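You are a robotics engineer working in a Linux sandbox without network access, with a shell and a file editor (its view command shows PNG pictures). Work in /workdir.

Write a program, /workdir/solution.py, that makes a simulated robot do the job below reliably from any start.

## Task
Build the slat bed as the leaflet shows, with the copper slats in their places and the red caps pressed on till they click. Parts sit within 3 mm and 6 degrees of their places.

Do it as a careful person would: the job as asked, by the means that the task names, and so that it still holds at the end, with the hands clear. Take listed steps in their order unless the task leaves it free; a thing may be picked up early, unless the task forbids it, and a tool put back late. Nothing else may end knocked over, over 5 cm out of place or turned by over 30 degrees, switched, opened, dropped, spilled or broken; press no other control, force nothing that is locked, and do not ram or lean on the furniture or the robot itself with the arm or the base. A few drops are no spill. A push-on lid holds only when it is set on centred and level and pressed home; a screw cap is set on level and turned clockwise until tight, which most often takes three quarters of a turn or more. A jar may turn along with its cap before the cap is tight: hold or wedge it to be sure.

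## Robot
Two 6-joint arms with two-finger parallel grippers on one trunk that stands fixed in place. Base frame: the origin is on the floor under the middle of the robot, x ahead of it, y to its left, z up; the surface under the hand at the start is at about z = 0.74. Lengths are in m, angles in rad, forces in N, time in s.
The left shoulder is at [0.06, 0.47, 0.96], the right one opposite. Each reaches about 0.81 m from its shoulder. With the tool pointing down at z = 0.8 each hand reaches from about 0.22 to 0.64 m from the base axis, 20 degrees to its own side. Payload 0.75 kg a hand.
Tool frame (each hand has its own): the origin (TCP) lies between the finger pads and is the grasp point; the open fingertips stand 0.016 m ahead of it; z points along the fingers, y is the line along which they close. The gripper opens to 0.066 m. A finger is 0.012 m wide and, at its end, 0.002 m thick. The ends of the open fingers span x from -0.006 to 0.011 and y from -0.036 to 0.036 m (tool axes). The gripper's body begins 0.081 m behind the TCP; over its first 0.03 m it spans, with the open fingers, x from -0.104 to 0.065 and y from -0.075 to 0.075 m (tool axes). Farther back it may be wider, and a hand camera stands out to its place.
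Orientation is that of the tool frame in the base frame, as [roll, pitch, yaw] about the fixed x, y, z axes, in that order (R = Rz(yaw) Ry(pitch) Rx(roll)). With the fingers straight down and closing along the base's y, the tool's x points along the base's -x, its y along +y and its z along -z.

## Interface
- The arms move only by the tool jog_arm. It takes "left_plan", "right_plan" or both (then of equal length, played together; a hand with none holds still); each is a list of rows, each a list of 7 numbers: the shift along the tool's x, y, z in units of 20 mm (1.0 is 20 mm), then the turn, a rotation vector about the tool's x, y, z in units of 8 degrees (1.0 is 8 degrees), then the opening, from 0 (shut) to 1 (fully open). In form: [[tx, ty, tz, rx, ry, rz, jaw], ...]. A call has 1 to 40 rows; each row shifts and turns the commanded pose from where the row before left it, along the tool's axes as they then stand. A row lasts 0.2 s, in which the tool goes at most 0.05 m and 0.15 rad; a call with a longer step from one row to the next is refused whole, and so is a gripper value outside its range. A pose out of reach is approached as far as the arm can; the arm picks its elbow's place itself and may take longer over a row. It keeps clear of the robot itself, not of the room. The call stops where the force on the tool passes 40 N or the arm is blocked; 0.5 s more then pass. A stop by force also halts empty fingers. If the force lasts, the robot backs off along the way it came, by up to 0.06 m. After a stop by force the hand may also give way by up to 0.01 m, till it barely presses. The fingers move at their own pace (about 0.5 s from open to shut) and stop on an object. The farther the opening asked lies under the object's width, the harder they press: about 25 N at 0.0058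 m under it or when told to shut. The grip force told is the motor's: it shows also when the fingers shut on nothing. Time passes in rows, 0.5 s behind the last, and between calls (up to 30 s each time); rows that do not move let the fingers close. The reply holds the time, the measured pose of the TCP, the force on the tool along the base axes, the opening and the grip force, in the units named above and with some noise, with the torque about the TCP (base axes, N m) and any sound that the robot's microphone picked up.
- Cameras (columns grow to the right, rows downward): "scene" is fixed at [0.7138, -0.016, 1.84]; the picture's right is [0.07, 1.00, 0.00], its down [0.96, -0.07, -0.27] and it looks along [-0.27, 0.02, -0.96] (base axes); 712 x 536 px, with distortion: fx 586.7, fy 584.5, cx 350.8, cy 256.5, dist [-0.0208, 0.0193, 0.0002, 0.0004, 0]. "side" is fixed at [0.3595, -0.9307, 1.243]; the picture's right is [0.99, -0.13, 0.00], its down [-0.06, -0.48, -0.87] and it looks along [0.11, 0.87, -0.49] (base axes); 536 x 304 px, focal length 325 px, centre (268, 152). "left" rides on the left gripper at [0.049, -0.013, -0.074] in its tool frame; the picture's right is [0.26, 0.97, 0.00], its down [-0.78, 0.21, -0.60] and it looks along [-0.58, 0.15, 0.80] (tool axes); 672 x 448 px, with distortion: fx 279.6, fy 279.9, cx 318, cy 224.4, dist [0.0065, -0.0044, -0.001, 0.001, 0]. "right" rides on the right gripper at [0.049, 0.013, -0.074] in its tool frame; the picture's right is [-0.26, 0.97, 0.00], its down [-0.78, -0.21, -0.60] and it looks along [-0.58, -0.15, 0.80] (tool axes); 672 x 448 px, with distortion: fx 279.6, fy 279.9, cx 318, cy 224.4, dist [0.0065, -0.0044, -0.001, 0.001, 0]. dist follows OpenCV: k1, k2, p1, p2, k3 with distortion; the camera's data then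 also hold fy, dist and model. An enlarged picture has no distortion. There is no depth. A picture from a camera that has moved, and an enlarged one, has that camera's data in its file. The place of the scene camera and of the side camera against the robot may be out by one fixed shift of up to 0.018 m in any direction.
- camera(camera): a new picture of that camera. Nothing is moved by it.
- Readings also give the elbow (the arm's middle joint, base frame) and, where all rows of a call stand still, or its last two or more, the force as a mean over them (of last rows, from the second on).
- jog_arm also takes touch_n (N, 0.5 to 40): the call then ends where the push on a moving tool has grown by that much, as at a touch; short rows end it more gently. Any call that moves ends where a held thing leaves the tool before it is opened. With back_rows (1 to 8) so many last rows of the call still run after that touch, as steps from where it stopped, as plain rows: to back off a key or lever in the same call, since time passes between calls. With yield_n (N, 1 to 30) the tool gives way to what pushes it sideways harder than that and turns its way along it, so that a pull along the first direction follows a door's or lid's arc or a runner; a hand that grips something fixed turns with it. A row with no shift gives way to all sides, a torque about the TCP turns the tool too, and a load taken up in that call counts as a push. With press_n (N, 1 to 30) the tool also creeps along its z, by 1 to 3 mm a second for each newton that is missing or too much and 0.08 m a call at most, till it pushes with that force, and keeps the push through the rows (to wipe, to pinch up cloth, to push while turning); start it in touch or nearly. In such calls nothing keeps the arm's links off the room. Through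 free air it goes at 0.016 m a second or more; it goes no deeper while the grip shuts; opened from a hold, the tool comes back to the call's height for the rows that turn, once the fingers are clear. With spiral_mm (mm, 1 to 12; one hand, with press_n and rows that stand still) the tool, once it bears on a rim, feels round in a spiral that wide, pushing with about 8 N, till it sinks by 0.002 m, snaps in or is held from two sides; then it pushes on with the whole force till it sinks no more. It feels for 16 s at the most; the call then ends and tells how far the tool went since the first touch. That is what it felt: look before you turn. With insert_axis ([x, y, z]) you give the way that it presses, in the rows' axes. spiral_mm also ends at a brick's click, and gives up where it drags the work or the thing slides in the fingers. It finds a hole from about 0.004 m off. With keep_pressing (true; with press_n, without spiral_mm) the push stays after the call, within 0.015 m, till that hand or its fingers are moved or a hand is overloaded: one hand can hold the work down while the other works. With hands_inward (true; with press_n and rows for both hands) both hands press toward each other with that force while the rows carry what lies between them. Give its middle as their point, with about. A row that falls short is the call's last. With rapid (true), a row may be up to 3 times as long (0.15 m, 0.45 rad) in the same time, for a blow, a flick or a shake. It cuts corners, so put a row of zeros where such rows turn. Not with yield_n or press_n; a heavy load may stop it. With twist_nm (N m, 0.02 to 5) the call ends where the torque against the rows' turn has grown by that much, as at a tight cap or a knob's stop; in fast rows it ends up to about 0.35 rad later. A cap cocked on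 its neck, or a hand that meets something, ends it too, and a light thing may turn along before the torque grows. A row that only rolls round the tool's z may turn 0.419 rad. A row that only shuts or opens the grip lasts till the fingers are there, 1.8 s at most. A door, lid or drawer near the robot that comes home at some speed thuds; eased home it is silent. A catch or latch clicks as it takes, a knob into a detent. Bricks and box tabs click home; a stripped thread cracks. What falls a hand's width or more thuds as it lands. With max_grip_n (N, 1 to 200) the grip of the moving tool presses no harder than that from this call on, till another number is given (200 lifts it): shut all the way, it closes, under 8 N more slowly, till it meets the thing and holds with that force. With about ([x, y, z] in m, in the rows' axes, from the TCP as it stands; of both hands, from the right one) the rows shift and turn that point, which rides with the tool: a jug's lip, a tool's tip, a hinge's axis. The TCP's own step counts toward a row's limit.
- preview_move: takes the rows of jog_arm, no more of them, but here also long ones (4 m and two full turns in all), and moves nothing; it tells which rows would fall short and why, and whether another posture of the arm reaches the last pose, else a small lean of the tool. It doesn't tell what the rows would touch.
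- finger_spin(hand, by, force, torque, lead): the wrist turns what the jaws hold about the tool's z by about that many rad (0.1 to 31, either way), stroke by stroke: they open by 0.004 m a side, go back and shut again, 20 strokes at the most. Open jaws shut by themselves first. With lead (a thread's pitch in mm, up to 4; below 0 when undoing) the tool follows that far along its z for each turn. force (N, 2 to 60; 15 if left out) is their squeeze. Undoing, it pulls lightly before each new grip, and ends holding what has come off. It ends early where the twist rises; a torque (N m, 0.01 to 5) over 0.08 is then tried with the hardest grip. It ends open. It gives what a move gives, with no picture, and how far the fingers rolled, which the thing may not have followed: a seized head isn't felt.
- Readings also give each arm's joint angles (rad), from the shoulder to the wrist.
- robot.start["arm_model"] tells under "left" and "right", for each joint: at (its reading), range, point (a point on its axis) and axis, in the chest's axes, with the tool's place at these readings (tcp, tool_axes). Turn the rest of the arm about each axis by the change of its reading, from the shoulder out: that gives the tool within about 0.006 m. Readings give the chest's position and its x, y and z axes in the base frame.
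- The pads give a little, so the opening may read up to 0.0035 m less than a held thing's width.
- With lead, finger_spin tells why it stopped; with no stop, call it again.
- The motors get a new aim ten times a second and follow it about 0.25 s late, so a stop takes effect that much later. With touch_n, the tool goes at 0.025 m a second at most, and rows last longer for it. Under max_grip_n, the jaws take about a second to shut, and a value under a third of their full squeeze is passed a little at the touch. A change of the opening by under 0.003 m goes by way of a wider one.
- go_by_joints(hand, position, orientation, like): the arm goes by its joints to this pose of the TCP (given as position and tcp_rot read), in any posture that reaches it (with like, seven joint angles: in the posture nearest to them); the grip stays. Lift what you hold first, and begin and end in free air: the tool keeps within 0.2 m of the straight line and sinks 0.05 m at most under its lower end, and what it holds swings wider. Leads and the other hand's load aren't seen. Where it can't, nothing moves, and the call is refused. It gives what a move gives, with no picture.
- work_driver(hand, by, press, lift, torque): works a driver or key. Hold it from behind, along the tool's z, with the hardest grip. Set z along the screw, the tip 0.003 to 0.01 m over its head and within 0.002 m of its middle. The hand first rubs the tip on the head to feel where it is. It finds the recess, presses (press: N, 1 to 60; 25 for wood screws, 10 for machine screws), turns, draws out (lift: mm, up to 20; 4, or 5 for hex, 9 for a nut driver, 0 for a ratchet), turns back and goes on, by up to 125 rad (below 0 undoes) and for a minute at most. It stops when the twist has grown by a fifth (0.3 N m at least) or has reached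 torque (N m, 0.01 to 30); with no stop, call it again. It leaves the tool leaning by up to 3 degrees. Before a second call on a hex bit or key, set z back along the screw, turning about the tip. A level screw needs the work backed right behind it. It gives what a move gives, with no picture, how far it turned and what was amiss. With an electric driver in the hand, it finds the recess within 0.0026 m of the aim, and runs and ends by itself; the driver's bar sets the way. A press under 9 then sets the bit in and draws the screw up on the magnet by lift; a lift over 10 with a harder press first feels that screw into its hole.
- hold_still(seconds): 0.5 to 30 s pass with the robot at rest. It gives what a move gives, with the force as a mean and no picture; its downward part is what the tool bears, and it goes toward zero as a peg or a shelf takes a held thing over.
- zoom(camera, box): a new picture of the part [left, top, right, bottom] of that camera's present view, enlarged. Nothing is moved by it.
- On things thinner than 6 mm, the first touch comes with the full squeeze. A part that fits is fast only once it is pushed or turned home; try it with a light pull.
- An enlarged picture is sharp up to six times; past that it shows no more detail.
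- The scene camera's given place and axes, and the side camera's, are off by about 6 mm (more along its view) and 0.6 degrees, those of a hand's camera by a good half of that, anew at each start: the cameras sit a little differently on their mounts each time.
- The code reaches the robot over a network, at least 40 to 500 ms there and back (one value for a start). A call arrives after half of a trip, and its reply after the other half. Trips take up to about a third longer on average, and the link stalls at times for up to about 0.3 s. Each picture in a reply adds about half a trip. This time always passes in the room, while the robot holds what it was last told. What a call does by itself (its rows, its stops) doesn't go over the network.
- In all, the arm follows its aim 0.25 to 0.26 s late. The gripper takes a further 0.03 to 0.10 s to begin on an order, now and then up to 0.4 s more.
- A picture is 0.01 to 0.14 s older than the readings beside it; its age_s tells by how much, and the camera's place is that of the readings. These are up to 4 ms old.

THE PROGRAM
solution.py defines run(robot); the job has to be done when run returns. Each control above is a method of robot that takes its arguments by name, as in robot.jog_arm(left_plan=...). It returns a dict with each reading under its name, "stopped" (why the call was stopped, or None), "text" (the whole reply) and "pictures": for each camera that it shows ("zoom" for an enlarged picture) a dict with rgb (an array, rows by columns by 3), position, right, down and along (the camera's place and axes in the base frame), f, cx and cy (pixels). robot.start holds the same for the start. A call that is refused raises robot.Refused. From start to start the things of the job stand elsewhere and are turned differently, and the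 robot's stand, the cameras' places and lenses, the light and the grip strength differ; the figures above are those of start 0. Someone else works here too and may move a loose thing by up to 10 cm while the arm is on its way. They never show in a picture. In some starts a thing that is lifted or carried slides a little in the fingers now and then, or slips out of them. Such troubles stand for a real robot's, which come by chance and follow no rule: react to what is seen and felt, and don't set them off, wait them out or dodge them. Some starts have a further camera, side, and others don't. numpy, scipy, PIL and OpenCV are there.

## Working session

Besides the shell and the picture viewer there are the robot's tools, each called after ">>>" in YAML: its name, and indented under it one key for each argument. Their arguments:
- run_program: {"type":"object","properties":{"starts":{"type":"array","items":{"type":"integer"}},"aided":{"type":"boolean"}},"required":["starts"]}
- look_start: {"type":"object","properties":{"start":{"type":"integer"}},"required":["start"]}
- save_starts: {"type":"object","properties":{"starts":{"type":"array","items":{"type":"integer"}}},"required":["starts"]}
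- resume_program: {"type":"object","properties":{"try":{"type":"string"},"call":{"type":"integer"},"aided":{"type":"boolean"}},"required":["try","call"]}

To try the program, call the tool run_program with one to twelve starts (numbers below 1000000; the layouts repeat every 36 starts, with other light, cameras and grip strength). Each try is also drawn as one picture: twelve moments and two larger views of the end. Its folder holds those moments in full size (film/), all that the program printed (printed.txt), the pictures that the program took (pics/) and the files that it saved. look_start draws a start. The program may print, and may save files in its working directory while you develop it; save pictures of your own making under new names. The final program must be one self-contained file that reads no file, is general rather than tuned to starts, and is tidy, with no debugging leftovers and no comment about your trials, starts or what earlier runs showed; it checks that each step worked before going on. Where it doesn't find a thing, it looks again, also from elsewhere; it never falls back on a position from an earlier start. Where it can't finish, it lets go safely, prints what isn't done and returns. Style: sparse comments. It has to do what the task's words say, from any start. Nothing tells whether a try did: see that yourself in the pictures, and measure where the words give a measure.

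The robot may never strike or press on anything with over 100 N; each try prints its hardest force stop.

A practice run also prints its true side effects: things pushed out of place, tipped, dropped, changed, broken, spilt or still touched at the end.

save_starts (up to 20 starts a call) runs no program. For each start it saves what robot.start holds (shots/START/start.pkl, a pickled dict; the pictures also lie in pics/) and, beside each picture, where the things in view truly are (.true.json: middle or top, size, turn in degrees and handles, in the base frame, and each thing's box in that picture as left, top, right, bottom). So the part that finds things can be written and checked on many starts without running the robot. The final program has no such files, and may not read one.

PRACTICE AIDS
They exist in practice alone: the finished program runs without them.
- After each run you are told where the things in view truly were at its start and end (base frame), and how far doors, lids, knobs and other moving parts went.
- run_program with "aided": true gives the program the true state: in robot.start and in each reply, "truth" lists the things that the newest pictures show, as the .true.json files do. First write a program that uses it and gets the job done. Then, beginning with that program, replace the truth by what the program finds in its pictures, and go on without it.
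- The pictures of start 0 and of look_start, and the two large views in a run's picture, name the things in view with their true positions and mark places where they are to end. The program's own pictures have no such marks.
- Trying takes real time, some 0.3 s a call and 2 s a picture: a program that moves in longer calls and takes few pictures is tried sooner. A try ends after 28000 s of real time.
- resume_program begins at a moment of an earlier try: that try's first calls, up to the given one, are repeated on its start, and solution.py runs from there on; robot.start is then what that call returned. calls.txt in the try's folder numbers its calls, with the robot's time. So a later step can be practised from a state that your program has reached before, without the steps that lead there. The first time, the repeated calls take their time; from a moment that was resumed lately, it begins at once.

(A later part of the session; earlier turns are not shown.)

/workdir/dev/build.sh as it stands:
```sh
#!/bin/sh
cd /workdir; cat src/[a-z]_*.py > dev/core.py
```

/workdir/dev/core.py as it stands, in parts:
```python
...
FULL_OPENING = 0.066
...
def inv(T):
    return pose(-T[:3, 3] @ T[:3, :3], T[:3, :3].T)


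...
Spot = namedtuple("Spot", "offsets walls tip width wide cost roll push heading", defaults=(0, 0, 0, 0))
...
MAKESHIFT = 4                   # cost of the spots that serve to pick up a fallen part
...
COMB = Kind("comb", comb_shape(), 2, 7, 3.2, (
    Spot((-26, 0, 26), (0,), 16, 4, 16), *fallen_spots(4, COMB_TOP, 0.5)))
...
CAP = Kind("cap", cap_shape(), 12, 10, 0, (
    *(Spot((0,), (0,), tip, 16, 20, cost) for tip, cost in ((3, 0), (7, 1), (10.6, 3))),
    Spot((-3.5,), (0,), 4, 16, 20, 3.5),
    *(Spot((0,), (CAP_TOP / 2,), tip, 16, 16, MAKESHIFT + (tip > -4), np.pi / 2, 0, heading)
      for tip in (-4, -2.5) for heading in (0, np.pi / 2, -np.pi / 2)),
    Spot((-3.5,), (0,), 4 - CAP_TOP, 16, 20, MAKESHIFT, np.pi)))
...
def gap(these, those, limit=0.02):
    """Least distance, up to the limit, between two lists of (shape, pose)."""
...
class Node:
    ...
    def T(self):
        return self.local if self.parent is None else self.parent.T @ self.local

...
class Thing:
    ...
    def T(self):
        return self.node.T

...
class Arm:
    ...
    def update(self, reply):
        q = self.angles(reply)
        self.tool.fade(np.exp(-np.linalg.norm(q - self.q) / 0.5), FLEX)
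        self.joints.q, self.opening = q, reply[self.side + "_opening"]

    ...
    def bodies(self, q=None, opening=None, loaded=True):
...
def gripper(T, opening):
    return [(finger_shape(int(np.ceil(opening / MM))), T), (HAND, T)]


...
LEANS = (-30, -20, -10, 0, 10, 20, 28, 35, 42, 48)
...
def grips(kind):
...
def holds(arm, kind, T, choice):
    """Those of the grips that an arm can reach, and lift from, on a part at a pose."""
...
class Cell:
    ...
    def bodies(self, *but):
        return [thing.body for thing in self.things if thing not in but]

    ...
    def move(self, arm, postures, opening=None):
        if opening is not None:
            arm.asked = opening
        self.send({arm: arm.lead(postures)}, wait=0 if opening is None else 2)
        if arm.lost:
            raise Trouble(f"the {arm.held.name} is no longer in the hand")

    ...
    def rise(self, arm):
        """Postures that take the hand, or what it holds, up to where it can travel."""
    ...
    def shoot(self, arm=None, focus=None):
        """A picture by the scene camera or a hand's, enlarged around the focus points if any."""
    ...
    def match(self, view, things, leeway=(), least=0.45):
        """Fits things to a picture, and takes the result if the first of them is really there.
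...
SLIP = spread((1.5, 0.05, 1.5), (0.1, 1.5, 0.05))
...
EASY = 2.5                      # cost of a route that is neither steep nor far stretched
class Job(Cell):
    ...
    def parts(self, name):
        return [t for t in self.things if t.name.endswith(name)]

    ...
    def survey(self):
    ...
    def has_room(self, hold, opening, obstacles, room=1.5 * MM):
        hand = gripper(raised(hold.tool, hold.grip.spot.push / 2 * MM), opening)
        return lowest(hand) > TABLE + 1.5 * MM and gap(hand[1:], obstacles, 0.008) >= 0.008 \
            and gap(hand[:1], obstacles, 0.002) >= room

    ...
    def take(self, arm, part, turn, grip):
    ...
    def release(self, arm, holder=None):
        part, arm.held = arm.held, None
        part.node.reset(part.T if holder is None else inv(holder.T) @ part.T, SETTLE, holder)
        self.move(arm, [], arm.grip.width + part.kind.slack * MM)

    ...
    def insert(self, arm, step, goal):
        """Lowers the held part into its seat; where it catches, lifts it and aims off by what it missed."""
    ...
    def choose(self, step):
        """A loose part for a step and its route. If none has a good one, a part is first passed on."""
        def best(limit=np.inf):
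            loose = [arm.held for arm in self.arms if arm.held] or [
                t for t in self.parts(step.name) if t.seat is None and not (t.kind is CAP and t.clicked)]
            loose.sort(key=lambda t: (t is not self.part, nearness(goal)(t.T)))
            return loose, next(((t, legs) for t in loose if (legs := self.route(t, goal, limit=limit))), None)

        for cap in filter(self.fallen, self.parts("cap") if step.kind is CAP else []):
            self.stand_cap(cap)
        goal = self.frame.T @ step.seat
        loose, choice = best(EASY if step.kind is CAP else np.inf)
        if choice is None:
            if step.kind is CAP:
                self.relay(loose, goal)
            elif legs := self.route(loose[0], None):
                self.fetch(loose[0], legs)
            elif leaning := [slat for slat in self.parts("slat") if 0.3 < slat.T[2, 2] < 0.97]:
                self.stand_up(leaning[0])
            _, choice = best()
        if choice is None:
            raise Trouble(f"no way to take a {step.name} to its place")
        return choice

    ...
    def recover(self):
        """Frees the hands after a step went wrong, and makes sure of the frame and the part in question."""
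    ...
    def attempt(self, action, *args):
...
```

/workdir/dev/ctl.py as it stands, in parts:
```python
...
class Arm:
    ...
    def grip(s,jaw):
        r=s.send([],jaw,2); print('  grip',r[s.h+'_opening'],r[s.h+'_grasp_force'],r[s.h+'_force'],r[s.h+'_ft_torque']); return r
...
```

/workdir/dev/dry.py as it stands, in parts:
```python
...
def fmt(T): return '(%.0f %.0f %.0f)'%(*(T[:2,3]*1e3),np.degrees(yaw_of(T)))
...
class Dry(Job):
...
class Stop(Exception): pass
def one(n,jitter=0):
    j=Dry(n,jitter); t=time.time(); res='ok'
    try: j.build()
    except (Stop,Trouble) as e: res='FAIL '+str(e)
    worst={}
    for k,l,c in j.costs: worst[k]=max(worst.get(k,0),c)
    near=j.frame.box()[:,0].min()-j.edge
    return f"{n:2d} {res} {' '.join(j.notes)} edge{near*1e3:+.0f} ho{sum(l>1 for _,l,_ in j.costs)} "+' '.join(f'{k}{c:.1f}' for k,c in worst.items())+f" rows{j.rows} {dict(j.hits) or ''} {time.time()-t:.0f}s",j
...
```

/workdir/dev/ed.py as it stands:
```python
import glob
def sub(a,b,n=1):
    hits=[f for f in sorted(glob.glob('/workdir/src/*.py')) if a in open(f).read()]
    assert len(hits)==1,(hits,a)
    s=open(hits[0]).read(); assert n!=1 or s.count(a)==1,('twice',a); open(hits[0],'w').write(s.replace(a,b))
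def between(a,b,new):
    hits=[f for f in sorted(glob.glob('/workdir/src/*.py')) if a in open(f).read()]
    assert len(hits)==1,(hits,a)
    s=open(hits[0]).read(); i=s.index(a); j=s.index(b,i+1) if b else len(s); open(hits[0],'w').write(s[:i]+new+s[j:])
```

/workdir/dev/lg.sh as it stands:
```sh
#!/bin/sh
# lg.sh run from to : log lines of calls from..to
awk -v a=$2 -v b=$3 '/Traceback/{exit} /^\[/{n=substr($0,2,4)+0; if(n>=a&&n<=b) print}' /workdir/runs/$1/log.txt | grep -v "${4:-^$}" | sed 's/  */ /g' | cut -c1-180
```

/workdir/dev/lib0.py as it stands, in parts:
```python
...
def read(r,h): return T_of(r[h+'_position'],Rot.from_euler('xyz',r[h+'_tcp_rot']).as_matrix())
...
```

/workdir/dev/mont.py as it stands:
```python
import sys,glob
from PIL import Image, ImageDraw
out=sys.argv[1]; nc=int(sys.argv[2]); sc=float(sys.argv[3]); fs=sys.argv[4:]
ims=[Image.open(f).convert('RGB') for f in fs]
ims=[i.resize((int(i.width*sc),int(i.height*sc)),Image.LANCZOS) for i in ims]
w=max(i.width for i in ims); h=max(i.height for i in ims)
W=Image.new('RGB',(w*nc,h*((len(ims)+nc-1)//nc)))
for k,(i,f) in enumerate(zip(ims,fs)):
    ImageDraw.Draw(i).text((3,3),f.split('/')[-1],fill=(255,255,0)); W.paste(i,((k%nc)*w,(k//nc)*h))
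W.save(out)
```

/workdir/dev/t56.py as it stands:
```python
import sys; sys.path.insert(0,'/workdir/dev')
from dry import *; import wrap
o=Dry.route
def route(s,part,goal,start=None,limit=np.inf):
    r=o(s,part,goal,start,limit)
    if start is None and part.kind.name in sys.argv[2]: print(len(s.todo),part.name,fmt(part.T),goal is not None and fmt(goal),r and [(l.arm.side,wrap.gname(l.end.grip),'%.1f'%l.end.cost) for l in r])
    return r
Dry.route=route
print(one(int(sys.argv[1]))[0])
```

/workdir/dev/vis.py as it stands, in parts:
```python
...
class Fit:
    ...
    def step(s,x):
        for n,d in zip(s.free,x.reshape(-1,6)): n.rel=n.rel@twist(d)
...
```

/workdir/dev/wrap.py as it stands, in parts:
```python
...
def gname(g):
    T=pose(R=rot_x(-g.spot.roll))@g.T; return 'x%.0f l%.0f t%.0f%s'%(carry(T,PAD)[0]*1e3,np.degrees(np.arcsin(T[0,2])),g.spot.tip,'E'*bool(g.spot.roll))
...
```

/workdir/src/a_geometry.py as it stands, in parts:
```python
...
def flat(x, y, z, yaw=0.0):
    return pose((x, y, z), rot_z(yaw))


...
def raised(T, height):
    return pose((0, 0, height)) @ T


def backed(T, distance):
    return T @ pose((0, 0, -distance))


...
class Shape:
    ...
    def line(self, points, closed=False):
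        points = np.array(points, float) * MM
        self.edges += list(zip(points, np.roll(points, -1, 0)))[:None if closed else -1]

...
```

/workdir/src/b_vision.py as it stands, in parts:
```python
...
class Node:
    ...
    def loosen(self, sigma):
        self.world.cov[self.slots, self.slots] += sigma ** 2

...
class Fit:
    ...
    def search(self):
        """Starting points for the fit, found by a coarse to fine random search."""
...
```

```bash
cd /workdir; cat > /tmp/e3.py <<'E'
from ed import *
sub("        loose, choice = best(EASY if step.kind is CAP else np.inf)\n","        loose, choice = best(EASY if step.kind is CAP else np.inf if self.part else 2 * MAKESHIFT)\n")
E
PYTHONPATH=$PYTHONPATH:dev python /tmp/e3.py; sh dev/build.sh; PYTHONPATH=$PYTHONPATH:dev python dev/t56.py 4 slat | sed -n '5,8p;$p'; J=1 PYTHONPATH=$PYTHONPATH:dev python dev/dry.py 2>&1 | sed 's/slide[12] ([^)]*)>([^)]*)//; s/r>up\[[^]]*\]//g; s/rows.*[0-9]s$//' | cut -c1-120
```

```text
12 steel slat (526 265 -19) (560 37 -90) None
12 steel slat (535 290 -19) (560 37 -90) None
12 steel slat (543 314 -19) (560 37 -90) None
12 steel slat (552 339 -19) (560 37 -90) None
 4 ok slide2 (563 27 170)>(443 37 180) Rpin edge-84 ho2 pa0.2 co0.7 sl1.2 fe1.1 ca0.6 rows4359  14s
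 0 ok  Rpin edge-53 ho0 pa0.0 co0.1 sl0.1 fe0.4 ca1.2 
 1 ok  Rpin edge-7 ho6 pa0.0 co0.2 sl1.6 fe0.7 ca0.2 
 2 ok   Rpin edge-23 ho0 ca0.2 pa0.0 co0.6 sl0.5 fe1.0 
 3 ok  edge-34 ho0 pa0.0 co0.0 sl1.0 fe0.1 ca0.9 
 4 ok  Rpin edge-84 ho2 pa0.3 co0.7 sl1.4 fe0.5 ca0.5 
 5 ok  Rpin edge+34 ho0 pa0.0 co0.1 sl0.9 fe0.2 ca0.5 
 6 ok  Rpin Rpin edge-103 ho0 pa0.2 co0.3 sl0.1 fe0.3 ca0.5 
 7 ok  Rpin edge-89 ho1 pa0.0 co1.7 sl1.7 fe1.1 ca0.3 
 8 ok  Rpin edge-64 ho1 pa0.0 co2.1 sl0.8 fe1.1 ca0.4 
 9 ok fakecap  Rpin edge-81 ho3 pa0.0 co1.6 sl0.6 fe1.6 ca0.2 
10 ok  Rpin edge-34 ho1 pa0.0 co1.2 sl0.6 fe0.7 ca0.3 
11 ok  edge+32 ho5 pa0.0 co0.0 sl1.3 fe0.0 ca0.5 
12 ok   Rpin edge-101 ho0 ca0.5 pa0.0 co1.0 sl0.6 fe1.0 
13 ok  Rpin edge-26 ho1 pa0.0 co1.3 sl0.5 fe0.7 ca0.2 
14 ok     edge+2 ho7 ca0.9 pa0.0 co0.0 sl3.4 fe0.2 
15 ok   Rpin edge-30 ho2 ca0.2 pa0.0 co0.7 sl0.6 fe0.7 
16 ok   Rpin edge-26 ho0 ca1.6 pa0.0 co0.2 sl0.3 fe0.4 
17 ok   Rtab edge+54 ho1 pa0.0 co0.0 sl1.2 fe0.1 ca0.9 
18 ok  edge+162 ho8 pa0.0 co0.1 sl1.9 fe0.3 ca0.6 
19 ok  edge-45 ho5 pa0.0 co0.0 sl1.6 fe0.1 ca0.5 
20 ok  Rpin edge+6 ho1 pa0.0 co0.2 sl1.6 fe0.3 ca0.5 
21 FAIL no way to take a comb to its place @18 choose<fit  edge-40 ho1 pa0.0 co1.1 
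22 ok  edge-52 ho6 pa0.0 co0.0 sl1.8 fe0.2 ca0.4 
23 ok  edge+33 ho4 pa0.0 co0.0 sl1.4 fe0.0 ca0.4 
24 ok  Rpin edge-76 ho0 pa0.0 co0.2 sl0.3 fe0.2 ca0.6 
25 ok  edge-5 ho0 pa0.0 co0.0 sl1.5 fe0.0 ca0.3 
26 ok  Rpin edge-18 ho1 pa0.0 co1.3 sl0.7 fe0.7 ca0.2 
27 ok   edge+18 ho3 ca0.7 pa0.0 co0.0 sl1.2 fe0.0 
28 ok  edge+94 ho8 pa0.0 co0.0 sl1.9 fe0.0 ca0.3 
29 ok fakecap  Rpin edge-68 ho3 pa0.1 co9.8 sl1.1 fe1.1 ca0.2 
30 ok  edge+53 ho6 pa0.0 co0.0 sl1.6 fe0.1 ca0.5 
31 ok  edge+154 ho6 pa0.0 co0.0 sl2.6 fe0.1 ca0.2 
32 ok    edge+2 ho6 ca0.0 pa0.0 co0.0 sl1.4 fe0.0 
33 ok   Rpin edge-27 ho0 ca0.4 pa0.0 co0.2 sl0.5 fe0.2 
34 ok   edge-2 ho6 ca1.0 pa0.0 co0.0 sl1.2 fe0.2 
35 ok fakecap   edge-17 ho8 ca0.8 pa0.0 co0.0 sl1.6 fe0.0 
```

```bash
cd /workdir; cat > dev/t57.py <<'E'
import sys; sys.path.insert(0,'/workdir/dev')
from dry import *; import wrap
o=Dry.route
def route(s,part,goal,start=None,limit=np.inf):
    r=o(s,part,goal,start,limit)
    if start is None and part.kind.name in sys.argv[2]:
        print(len(s.todo),part.name,fmt(part.T),goal is not None and fmt(goal),r and [(l.arm.side,wrap.gname(l.end.grip),'%.1f'%l.end.cost) for l in r])
        if goal is not None and not r:
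            for arm in s.arms: print('   ',arm.side,[(wrap.gname(h.grip),round(h.cost,1),s.has_room(h,.011,s.bodies(part)+s.bounds)) for h in holds(arm,part.kind,goal,grips(part.kind)) if h.cost<5])
    return r
Dry.route=route
print(one(int(sys.argv[1]),int(sys.argv[3]))[0])
E
for n in 21 29; do PYTHONPATH=$PYTHONPATH:dev python dev/t57.py $n comb 1 | sed 's/np.float64//g; s/np.True_/T/g; s/np.False_/F/g'| cut -c1-250; done
```

```text
18 comb (485 -217 0) (436 30 -28) None
    left [('x-26 l-10 t16', (1.0), T), ('x-26 l0 t16', (0.3), T), ('x-26 l10 t16', (0.4), T), ('x-26 l20 t16', (0.5), T), ('x-26 l28 t16', (1.1), T), ('x-26 l35 t16', (1.9), T), ('x-26 l42 t16', (2.4), F), ('x-26 l48 t16', (4.2), F), ('x0 l0 t16', (0
    right []
18 comb (485 -247 0) (436 30 -28) None
    left [('x-26 l-10 t16', (1.0), T), ('x-26 l0 t16', (0.3), T), ('x-26 l10 t16', (0.4), T), ('x-26 l20 t16', (0.5), T), ('x-26 l28 t16', (1.1), T), ('x-26 l35 t16', (1.9), T), ('x-26 l42 t16', (2.4), F), ('x-26 l48 t16', (4.2), F), ('x0 l0 t16', (0
    right []
18 comb (485 -217 0) False [('right', 'x26 l-20 t16', '0.1'), ('left', 'x-26 l42 t16', '1.1')]
18 comb (320 0 -150) (436 30 -28) None
    left [('x-26 l-10 t16', (1.0), T), ('x-26 l0 t16', (0.3), T), ('x-26 l10 t16', (0.4), T), ('x-26 l20 t16', (0.5), T), ('x-26 l28 t16', (1.1), T), ('x-26 l35 t16', (1.9), T), ('x-26 l42 t16', (2.4), F), ('x-26 l48 t16', (4.2), F), ('x0 l0 t16', (0
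    right []
21 FAIL no way to take a comb to its place @18 choose<fit slide2 (481 2 -28)>(411 -18 -28) edge-40 ho1 pa0.0 co1.1 rows699  4s
18 comb (557 -200 -3) (412 76 -1) None
    left [('x-26 l-20 t16', (0.5), T), ('x-26 l-10 t16', (0.4), T), ('x-26 l0 t16', (0.3), T), ('x-26 l10 t16', (0.4), T), ('x-26 l20 t16', (0.5), T), ('x-26 l28 t16', (0.7), T), ('x-26 l35 t16', (0.9), T), ('x-26 l42 t16', (1.1), F), ('x-26 l48 t16'
    right [('x-26 l35 t16', (1.7), T), ('x-26 l42 t16', (1.6), F), ('x-26 l48 t16', (3.3), F)]
18 comb (555 -230 -3) (412 76 -1) None
    left [('x-26 l-20 t16', (0.5), T), ('x-26 l-10 t16', (0.4), T), ('x-26 l0 t16', (0.3), T), ('x-26 l10 t16', (0.4), T), ('x-26 l20 t16', (0.5), T), ('x-26 l28 t16', (0.7), T), ('x-26 l35 t16', (0.9), T), ('x-26 l42 t16', (1.1), F), ('x-26 l48 t16'
    right [('x-26 l35 t16', (1.7), T), ('x-26 l42 t16', (1.6), F), ('x-26 l48 t16', (3.3), F)]
18 comb (557 -200 -3) False [('right', 'x26 l-20 t16', '0.1'), ('left', 'x-26 l42 t16', '1.1')]
18 comb (320 80 -150) (412 76 -1) [('left', 'x-26 l42 t16', '0.0'), ('right', 'x-26 l42 t30', '9.8')]
17 comb (555 -230 -3) (410 -32 -1) [('right', 'x0 l0 t16', '0.0')]
29 ok fakecap slide2 (551 -18 -1)>(411 22 -1) Rpin edge-68 ho3 pa0.1 co9.8 sl1.1 fe1.1 ca0.2 rows4010  17s
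```

```bash
cd /workdir; cat > dev/t58.py <<'E'
import sys; sys.path.insert(0,'/workdir/dev')
from dry import *; import wrap
G=[g for g in grips(COMB) if g.spot.cost==0]
def gp(first,second,turn):
    A,B=first.T,flat(0,0,0,np.pi*turn)@second.T
    if abs(A[0,3]-B[0,3])<0.04 or (A[0,3]-B[0,3])*(A[0,2]-B[0,2])>=0: return -1
    return min(gap(gripper(backed(A,i),first.wide),gripper(backed(B,j),0.03),0.025) for i,j in((0,0),(0,.04),(.04,0)))
for a in G:
    r=[(wrap.gname(b)[:-4],t,round(gp(a,b,t)*1e3)) for b in G for t in(0,1) if gp(a,b,t)>0.004]
    if r: print(wrap.gname(a)[:-4],' '.join(f"{n}{'m'*t}:{g}" for n,t,g in r).replace(' l','/'))
o=Dry.route
def route(s,part,goal,start=None,limit=np.inf):
    if part.kind is COMB and len(s.todo)==18 and goal is not None and not any(a.held for a in s.arms):
        for nm,T in(('src',part.T),('goal',goal)):
          for arm in s.arms: print(nm,arm.side,' '.join(wrap.gname(h.grip)[:-4].replace(' l','/')+('' if s.has_room(h,h.grip.wide if nm=='src' else .011,s.bodies(part)+s.bounds) else '!') for h in holds(arm,part.kind,T,G)))
        raise Stop()
    return o(s,part,goal,start,limit)
Dry.route=route
one(21,1)
E
PYTHONPATH=$PYTHONPATH:dev python dev/t58.py | cut -c1-420
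```

```text
x-26 l28 x26/-30:11
x-26 l35 x-26/48m:16 x26/-30:25 x26/-20:5
x-26 l42 x-26/42m:19 x-26/48m:25 x26/-30:25 x26/-20:20
x-26 l48 x-26/35m:16 x-26/42m:25 x-26/48m:25 x26/-30:25 x26/-20:25 x26/-10:11
x26 l-30 x-26/28:11 x-26/35:25 x-26/42:25 x-26/48:25 x26/-30m:25 x26/-20m:11
x26 l-20 x-26/35:5 x-26/42:20 x-26/48:25 x26/-30m:11
x26 l-10 x-26/48:11
src left 
src right x-26/-30! x-26/-20 x-26/-10 x-26/0 x-26/10 x-26/20 x-26/28 x-26/35! x-26/42! x-26/48! x0/-20 x0/-10 x0/0 x0/10 x0/20 x0/28 x0/35! x0/42! x0/48! x26/-20 x26/-10 x26/0 x26/10 x26/20 x26/28 x26/35! x26/42! x26/48! x-26/-30! x-26/-20 x-26/-10 x-26/0 x-26/10 x-26/20 x0/-30! x0/-20 x0/-10 x0/0 x0/10 x0/20 x0/28 x26/-30! x26/-20 x26/-10 x26/0 x26/10 x26/20 x26/28 x26/35!
goal left x-26/-10 x-26/0 x-26/10 x-26/20 x-26/28 x-26/35 x-26/42! x-26/48! x0/0 x0/10 x0/20 x0/28 x0/35 x0/42 x0/48! x26/10 x26/20 x26/28 x26/35 x26/42 x26/48! x-26/-30 x-26/-20 x-26/-10 x0/-30! x0/-20 x0/-10 x0/0 x26/-30 x26/-20 x26/-10 x26/0 x26/10
goal right 
```

```bash
cd /workdir; cat > dev/t59.py <<'E'
import sys; sys.path.insert(0,'/workdir/dev')
from dry import *; import wrap
G=[g for g in grips(COMB) if g.spot.cost==0]
def route(s,part,goal,start=None,limit=np.inf):
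    if part.kind is COMB:
        for nm,T in(('src',part.T),('goal',goal)):
          for arm in s.arms:
            for h in holds(arm,part.kind,T,G):
                o=h.grip.wide if nm=='src' else .011
                if not s.has_room(h,o,s.bodies(part)+s.bounds) and wrap.gname(h.grip)[:-4] in('x26 l-30','x-26 l35','x-26 l42'):
                    hand=gripper(h.tool,o)
                    print(nm,arm.side,wrap.gname(h.grip),[(t.name,round(gap(hand[:1],[t.body])*1e3,1),round(gap(hand[1:],[t.body])*1e3,1)) for t in s.things if t is not part and gap(hand,[t.body])<.008],round(gap(hand,s.bounds)*1e3))
        raise Stop()
    return Job.route(s,part,goal,start,limit)
Dry.route=route
for n in (21,29,15): one(n,1)
E
PYTHONPATH=$PYTHONPATH:dev python dev/t59.py | sed 's/np.float64//g' | cut -c1-220
```

```text
src right x-26 l35 t16 [('comb', (1.1), (14.9))] 20
src right x-26 l42 t16 [('comb', (-0.3), (6.1))] 20
src right x26 l-30 t16 [('comb', (1.3), (20.0))] 20
goal left x-26 l42 t16 [('frame', (6.1), (0.4)), ('pan', (5.9), 20.0)] 20
src right x-26 l35 t16 [('comb', (1.1), (14.9))] 20
src right x-26 l42 t16 [('comb', (-0.3), (6.1))] 20
src right x26 l-30 t16 [('comb', (1.3), (20.0))] 20
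goal left x-26 l42 t16 [('frame', (6.1), (0.4)), ('pan', (5.9), 20.0)] 20
goal right x-26 l42 t16 [('frame', (6.1), (0.4)), ('pan', (5.9), 20.0)] 20
src right x-26 l35 t16 [('comb', (1.1), (14.9))] 20
src right x-26 l42 t16 [('comb', (-0.3), (6.1))] 20
src right x26 l-30 t16 [('comb', (1.3), (20.0))] 20
goal left x-26 l42 t16 [('frame', (6.1), (0.4)), ('pan', (6.0), 20.0)] 20
goal right x-26 l42 t16 [('frame', (6.1), (0.4)), ('pan', (6.0), 20.0)] 20
```

```bash
cd /workdir; cat solution.py; cat > dev/x_pivot.py <<'E'
import wrap; from wrap import *
def main(job):
    job.survey(); arm=job.arms[1]; job.attempt(job.calibrate,arm)
    comb=min(job.parts('comb'),key=lambda t:-t.T[1,3]); home=comb.node.local
    for off,lean,tip in [(26,0,16),(26,0,7),(26,0,24),(26,-20,16),(26,-30,19),(-26,35,19),(-26,42,24),(39,-20,16),(52,-20,16),(52,-20,8)]:
        kind=COMB._replace(spots=(Spot((off,),(0,),tip,4,13),)); g=grips(kind)[LEANS.index(lean)]
        hs=sorted(holds(arm,kind,comb.T,[g]),key=lambda h:h.cost)
        if not hs: print(off,lean,tip,'unreachable'); continue
        h=hs[0]; job.part=comb
        try:
            job.take(arm,comb,inv(comb.T)@h.at,g); low=arm.T
            job.move(arm,arm.line(raised(low,0.007))); out=[]; 
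            for F in (200,20,17,14,12,10,8,6):
                r=job.robot.jog_arm(right_plan=[[0]*7]*5,max_grip_n=F); arm.update(r)
                arm.pads.loosen(2*SLIP); job.match(job.shoot(arm),[comb],least=.3)
                p=np.degrees(np.arcsin(comb.T[2,0])); out.append('%.0f:%.1f'%(r['right_grasp_force'],p))
                if abs(p)>1.8: break
            print(off,lean,tip,' '.join(out),flush=True)
            job.move(arm,arm.line(raised(low,-0.001)))
            job.robot.jog_arm(right_plan=[[0]*7]*2,max_grip_n=200)
            job.release(arm,job.tray.node); job.move(arm,job.rise(arm)); job.move(arm,[],FULL_OPENING)
            job.match(job.shoot(arm),[comb,job.tray])
        except Trouble as e:
            print(off,lean,tip,'T',e); job.robot.jog_arm(right_plan=[[0]*7]*2,max_grip_n=200); job.recover()
E
cat > solution.py <<'E'
import sys; sys.path.insert(0,'/workdir/dev')
import wrap, x_pivot
def run(robot): wrap.run(robot,x_pivot.main)
E
```

```text
import sys
sys.path.insert(0, '/workdir/dev')
import wrap
def run(robot): wrap.run(robot)
```

>>> run_program:
  starts: [57]

```text
start 57: the program ran to its end; ended at 724 s after 228 calls; force stops 4, the hardest at 55 N; side effects: none; picture: runs/031_start57/film.png
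truly, at the start (base frame, m): slat frame middle [0.481, 0.002, 0.773], turned -28.0 degrees; slag pan middle [0.537, -0.407, 0.755], turned 0.0 degrees; slat comb middle [0.485, -0.217, 0.768], turned 0.0 degrees; slat comb middle [0.485, -0.247, 0.768], turned 0.0 degrees; steel slat middle [0.476, 0.333, 0.769], turned 4.0 degrees; steel slat middle [0.477, 0.307, 0.769], turned 4.0 degrees; copper slat middle [0.469, 0.437, 0.769], turned 4.0 degrees; steel slat middle [0.479, 0.281, 0.769], turned 4.0 degrees; copper slat middle [0.471, 0.411, 0.769], turned 4.0 degrees; copper slat middle [0.473, 0.385, 0.769], turned 4.0 degrees; steel slat middle [0.481, 0.255, 0.769], turned 4.0 degrees; copper slat middle [0.474, 0.359, 0.769], turned 4.0 degrees; steel slat middle [0.482, 0.229, 0.769], turned 4.0 degrees; steel slat middle [0.484, 0.203, 0.769], turned 4.0 degrees; fence middle [0.485, -0.29, 0.763], turned 0.0 degrees; fence middle [0.485, -0.335, 0.763], turned 0.0 degrees
truly, at the end (base frame, m): slat frame middle [0.481, 0.002, 0.773], turned -28.0 degrees; slag pan middle [0.537, -0.41, 0.755], turned 0.0 degrees; slat comb middle [0.502, -0.221, 0.768], turned 1.0 degrees; slat comb middle [0.484, -0.253, 0.769], turned 0.0 degrees; steel slat middle [0.476, 0.333, 0.769], turned 4.0 degrees; steel slat middle [0.477, 0.307, 0.769], turned 4.0 degrees; copper slat middle [0.469, 0.437, 0.769], turned 4.0 degrees; steel slat middle [0.479, 0.281, 0.769], turned 4.0 degrees; copper slat middle [0.471, 0.411, 0.769], turned 4.0 degrees; copper slat middle [0.473, 0.385, 0.769], turned 4.0 degrees; steel slat middle [0.481, 0.255, 0.769], turned 4.0 degrees; copper slat middle [0.474, 0.359, 0.769], turned 4.0 degrees; steel slat middle [0.482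, 0.229, 0.769], turned 4.0 degrees; steel slat middle [0.484, 0.203, 0.769], turned 4.0 degrees; fence middle [0.484, -0.293, 0.763], turned 0.0 degrees; fence middle [0.484, -0.338, 0.763], turned 0.0 degrees
[32] T: stopped in row 14 (right hand): the force on the tool passed its limit at 40 N (the readin
26 0 16 T stopped in row 14 (right hand): the force on the tool passed its limit at 40 N (the readings are from after the stop); the commanded pose is now the measured one
[51] T: the fingers do not get down to the comb
26 0 7 T the fingers do not get down to the comb
[70] T: the fingers do not get down to the comb
26 0 24 T the fingers do not get down to the comb
[87] T: stopped in row 13 (right hand): the force on the tool passed its limit at 48 N (the readin
26 -20 16 T stopped in row 13 (right hand): the force on the tool passed its limit at 48 N (the readings are from after the stop); the commanded pose is now the measured one
[107] T: stopped in row 13 (right hand): the force on the tool passed its limit at 46 N (the readin
26 -30 19 T stopped in row 13 (right hand): the force on the tool passed its limit at 46 N (the readings are from after the stop); the commanded pose is now the measured one
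[126] T: stopped in row 12 (right hand): the force on the tool passed its limit at 55 N (the readin
-26 35 19 T stopped in row 12 (right hand): the force on the tool passed its limit at 55 N (the readings are from after the stop); the commanded pose is now the measured one
[145] T: the fingers do not get down to the comb
-26 42 24 T the fingers do not get down to the comb
39 -20 16 24:-0.0 24:0.5 15:0.1 15:0.0 12:0.8 10:0.4 10:-0.7 7:-0.2
[196] T: the comb is not where it was
52 -20 16 T the comb is not where it was
[213] T: the fingers do not get down to the comb
52 -20 8 T the fingers do not get down to the comb
calls 228 sim 723s real 533s todo 19
```

```bash
cd /workdir; sh dev/lg.sh 031_start57 0 52 | sed 's/stops so far.*N//' | cut -c1-170 | grep -v "jog . n40" | head -90
```

```text
[ 0] survey
[ 1] . go_ l n0 F[1.9 7.9 2.8] o65.6 
[ 2] . go_ r n0 F[ 0.5 -7.1 2.6] o65.9 
[ 3] find frame tray rack
[ 4] locate frame 
[ 5] fit 0005_001 scene f1768 frame:0.85/565 z2=1 d [-4.9 -1.4 -0. ] (477.4 -13.1 740.0 | -28.5 t0.0) 0.3s
[ 5] locate tray 
[ 6] fit 0006_002 scene f1608 tray:0.78/344 co:0.79/230 co:0.74/231 z2=4 d [-3.6 3.9 0. ] (479.9 -331.5 740.0 | -0.5 t0.0) 0.3s
[ 6] locate rack 
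[ 7] fit 0007_003 scene f2069 rack:0.71/344 sl:0.77/138 sl:0.82/127 sl:0.87/126 sl:0.86/126 sl:0.88/126 z2=2 d [-2.1 -1.8 0. ] (475.2 313.3 740.0 | 3.1 t0.0) 0.4s
[ 8] find pan fence fence
[ 9] locate pan 
[ 10] fit 0010_004 scene f2639 pan:0.73/319 z2=1 d [-0.7 -1.7 -0. ] (530.1 -416.0 745.0 | -0.5 t0.0) 0.2s
[ 10] locate fence 
[ 11] fit 0011_005 scene f2107 fence:0.95/260 z2=1 d [-4.1 0.9 0. ] (478.9 -343.1 745.0 | -0.5 t0.0) 0.2s
[ 11] locate fence 
[ 12] fit 0012_006 scene f2103 fence:0.95/259 z2=0 d [2.1 1.4 0. ] (479.1 -297.6 745.0 | -0.5 t0.0) 0.2s
[ 12] calibrate right
[ 14] . jog r n3 F[-0.8 -1.7 2.3] o65.9 err [ 0.2 -0.2 0.2]
[ 15] fit 0015_007 right f280 frame:0.72/248 z2=8 d [16.7 -1.6 -0. ] (494.3 -7.5 740.0 | -28.0 t0.0) 0.4s
[ 16] . jog r n22 F[ -3. -10.6 -1.2] o65.9 err [-0.6 0.2 -0.7]
[ 17] fit 0017_008 right f280 frame:0.65/375 tr:0.50/62 co:0.43/33 co:0.47/18 fe:0.00/0 fe:0.42/4 z2=34 d [ 2.5 5.7 -0.1] (496.7 -1.7 739.9 | -27.8 t0.1) 0.4s
[ 18] . jog r n32 F[ 7.4 2.1 -2.2] o65.9 err [1.3 0.1 1. ]
[ 19] fit 0019_009 right f280 frame:0.51/175 tr:0.29/76 co:0.17/162 co:0.19/193 fe:0.53/202 fe:0.59/181 z2=17 d [ 5.4 0.9 -0. ] (502.1 -0.9 739.8 | -27.6 t0.2) 0.3s
[ 20] . jog r n11 F[-8.4 -0.3 0.8] o65.9 err [ 0.2 -0.2 0.2]
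[ 21] fit 0021_010 right f280 frame:0.38/254 tr:0.11/112 co:0.38/96 co:0.25/183 fe:0.63/243 fe:0.64/238 z2=20 d [ 1.8 -0. 0.1] (503.9 -0.9 739.9 | -27.5 t0.2) 0.4s
[ 22] . jog r n8 F[ 1.5 0.2 -4.5] o65.9 err [ 0.3 -0.4 -0.5]
[ 23] fit 0023_011 right f280 frame:0.29/304 tr:0.30/167 co:0.35/131 co:0.30/175 fe:0.56/266 fe:0.54/220 z2=45 d [ 3.1 -0.2 -0. ] (505.2 -1.0 739.8 | -27.6 t0.2) 0.3s
[ 24] . jog r n27 F[ 5.2 7.1 -2.1] o65.9 err [0.1 0.5 0.2]
[ 25] fit 0025_012 right f280 frame:0.43/282 tr:0.32/189 co:0.55/136 co:0.39/136 fe:0.51/96 fe:0.49/113 z2=23 d [-0.9 1.5 0. ] (501.2 0.6 739.9 | -27.8 t0.2) 0.3s
[ 26] . jog r n22 F[-7. -3.8 -1.9] o65.9 err [ 0.5 -0.2 -1.1]
[ 27] fit 0027_013 right f280 frame:0.48/208 tr:0.47/178 co:0.21/174 co:0.23/165 fe:0.79/252 fe:0.57/194 z2=15 d [-2.2 -0.2 -0.1] (499.9 -1.1 739.8 | -27.6 t0.2) 0.3s
[ 28] . jog r n20 F[0.5 0. 3. ] o65.9 err [ 0.1 -0.7 0.5]
[ 29] fit 0029_014 right f280 frame:0.48/321 tr:0.69/62 co:0.68/96 co:0.59/41 fe:0.00/0 fe:0.79/7 z2=51 d [ 1.1 -0.4 -0.1] (501.0 -1.5 739.7 | -27.5 t0.2) 0.2s
[ 29] take right comb (0.0 0.0 0.0 | 0.0 t0.0) 
[ 29] poise right comb (29.0 0.0 32.5 | -180.0 t0.0)
[ 30] . jog r n16 F[-11.3 -5.9 -0.3] o65.9 err [0.4 0.2 0. ]
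[ 31] fit 0031_015 right f280 comb:0.49/181 tr:0.51/135 co:0.42/193 z2=30 d [-4.8 5.1 0. ] (501.4 -215.6 749.5 | 0.0 t0.2) 0.2s
[ 31] fit 0031_016 right f280 comb:0.53/179 tr:0.70/132 co:0.21/193 z2=16 d [-9. -2.6 -0.1] (497.2 -223.3 749.3 | 0.3 t0.1) 0.1s
[ 31] grasp right comb (0.0 0.0 0.0 | 0.0 t0.0) 
[ 32] . jog r n14 F[2.3 1.6 3.1] o21.7 stopped in row 14 (right hand): the force on the tool passed its limit at 40 N (the readings are from after the stop); the commande
[ 32] TROUBLE stopped in row 14 (right hand): the force on the tool passed its limit at 40 N (the readings are from after the stop); the commanded pose is now the measure
[ 33] . jog r n2 F[-8.6 -4.5 0.6] o0.0 
[ 33] recover
[ 34] . jog r n4 F[-4. -2.3 1. ] o29.2  err [ 2.2 3.9 29.9]
[ 35] . jog l n6 F[ 0. 0.1 -4.7] o65.6  err [-0.1 0.5 2.3]
[ 36] . jog r n11 F[ 2. 0.2 -5.6] o29.2  err [ 3.4 0.4 11.1]
[ 38] . jog r n1 F[ 2. -7. 1.4] o66.0  err [-0.3 -1.9 -7. ]
[ 39] . go_ l n0 F[-0.5 0.8 3.6] o65.6 
[ 40] . go_ r n0 F[ 0.3 -4.1 -0.4] o66.0 
[ 41] fit 0041_017 scene f1921 frame:0.84/613 z2=0 d [-0.1 0. 0. ] (496.7 3.6 739.6 | -27.8 t0.2) 0.0s
[ 42] fit 0042_018 scene f1724 tray:0.75/344 co:0.45/231 co:0.67/232 z2=3 d [ 0.2 0.2 -0. ] (501.0 -322.7 740.1 | 0.0 t0.0) 0.1s
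[ 42] hunt comb
[ 43] watch right comb 
[ 44] watch left comb 
[ 46] . jog l n13 F[-2.5 8.7 -2.8] o65.6  err [ 0.7 0.3 -1.8]
[ 48] fit 0048_019 scene f1716 comb:0.73/228 z2=1 d [ 0.2 -0.2 -0.1] (501.6 -211.3 750.5 | 0.1 t5.0) 0.0s
[ 48] fit 0048_020 left f465 comb:0.63/223 z2=1 d [ 0.2 -0.3 0. ] (501.7 -211.4 750.5 | 0.1 t5.1) 0.0s
[ 48] fit 0048_021 right f280 comb:0.45/226 z2=5 d [ 0.2 -0.2 0.2] (501.7 -211.3 750.8 | 0.1 t5.1) 0.0s
[ 48] -> hunt (True, '(501.5 -211.1 750.5 | ypr 0.1 0.2 -4.7)', True)
[ 48] take right comb (0.0 0.0 0.0 | 0.0 t0.0) 
[ 48] poise right comb (29.0 0.0 23.5 | -180.0 t0.0)
[ 49] . jog r n12 F[-10.6 -6.6 -0.6] o66.0  err [ 1.2 0.1 -0.1]
[ 50] fit 0050_022 right f280 comb:0.48/180 tr:0.67/134 co:0.44/195 z2=23 d [-1. 0.2 -0.1] (500.5 -211.0 750.4 | -0.1 t5.0) 0.2s
[ 50] fit 0050_023 right f280 comb:0.57/177 tr:0.67/135 co:0.45/196 z2=28 d [-2.5 -0.5 0.3] (499.0 -211.7 750.8 | 0.0 t6.1) 0.1s
[ 50] grasp right comb (0.0 0.0 0.0 | 0.0 t0.0) 
[ 51] . jog r n15 F[0.3 2.5 4.5] o16.6  err [0.6 5.2 3.6]
[ 51] miss [0.4 5. 4. ] [5. 4.]
[ 51] TROUBLE the fingers do not get down to the comb
[ 52] . jog r n2 F[-5.2 -3.5 3. ] o0.0 
[ 52] recover
```

```bash
cd /workdir; F=runs/031_start57/f; PYTHONPATH=$PYTHONPATH:dev python dev/mont.py v/a.png 2 1 $F/0015_007.jpg $F/0017_008.jpg $F/0019_009.jpg $F/0021_010.jpg; PYTHONPATH=$PYTHONPATH:dev python - <<'E'
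import glob,re,numpy as np
rows=[]
for f in sorted(glob.glob('runs/02[3-8]*/log.txt')+glob.glob('runs/030*/log.txt')):
    L=open(f).read().split('\n'); on=False
    for l in L:
        if ' calibrate' in l: on=True; k=0
        if re.search(r' (find|place_frame|take|fit pan)',l) and on: break
        m=re.search(r'frame:(\d\.\d\d)/(\d+).*z2=(\d+)',l)
        if on and m: rows.append((k,float(m[1]),int(m[2]),int(m[3]),f[5:-8])); k+=1
for k in range(6):
    r=np.array([x[1:4] for x in rows if x[0]==k])
    if len(r): print(k,len(r),'share',np.percentile(r[:,0],[0,2,10,50]).round(2),'z2',np.percentile(r[:,2],[50,90,98,100]))
print([x for x in rows if x[1]<.62 or x[3]>25])
E
```

```text
0 78 share [0.66 0.68 0.73 0.78] z2 [2.   4.3  6.46 7.  ]
1 78 share [0.59 0.62 0.67 0.76] z2 [ 6. 12. 20. 24.]
2 78 share [0.64 0.64 0.69 0.77] z2 [ 4.    7.   11.84 15.  ]
3 78 share [0.58 0.64 0.68 0.77] z2 [ 4.5  11.3  24.46 26.  ]
4 78 share [0.58 0.65 0.68 0.78] z2 [ 3.  8. 10. 16.]
[(1, 0.61, 146, 5, '024_start67'), (3, 0.7, 229, 26, '025_start67'), (1, 0.59, 201, 19, '028_start122'), (3, 0.61, 231, 4, '028_start122'), (4, 0.58, 233, 16, '028_start122'), (3, 0.58, 246, 12, '030_start57')]
```

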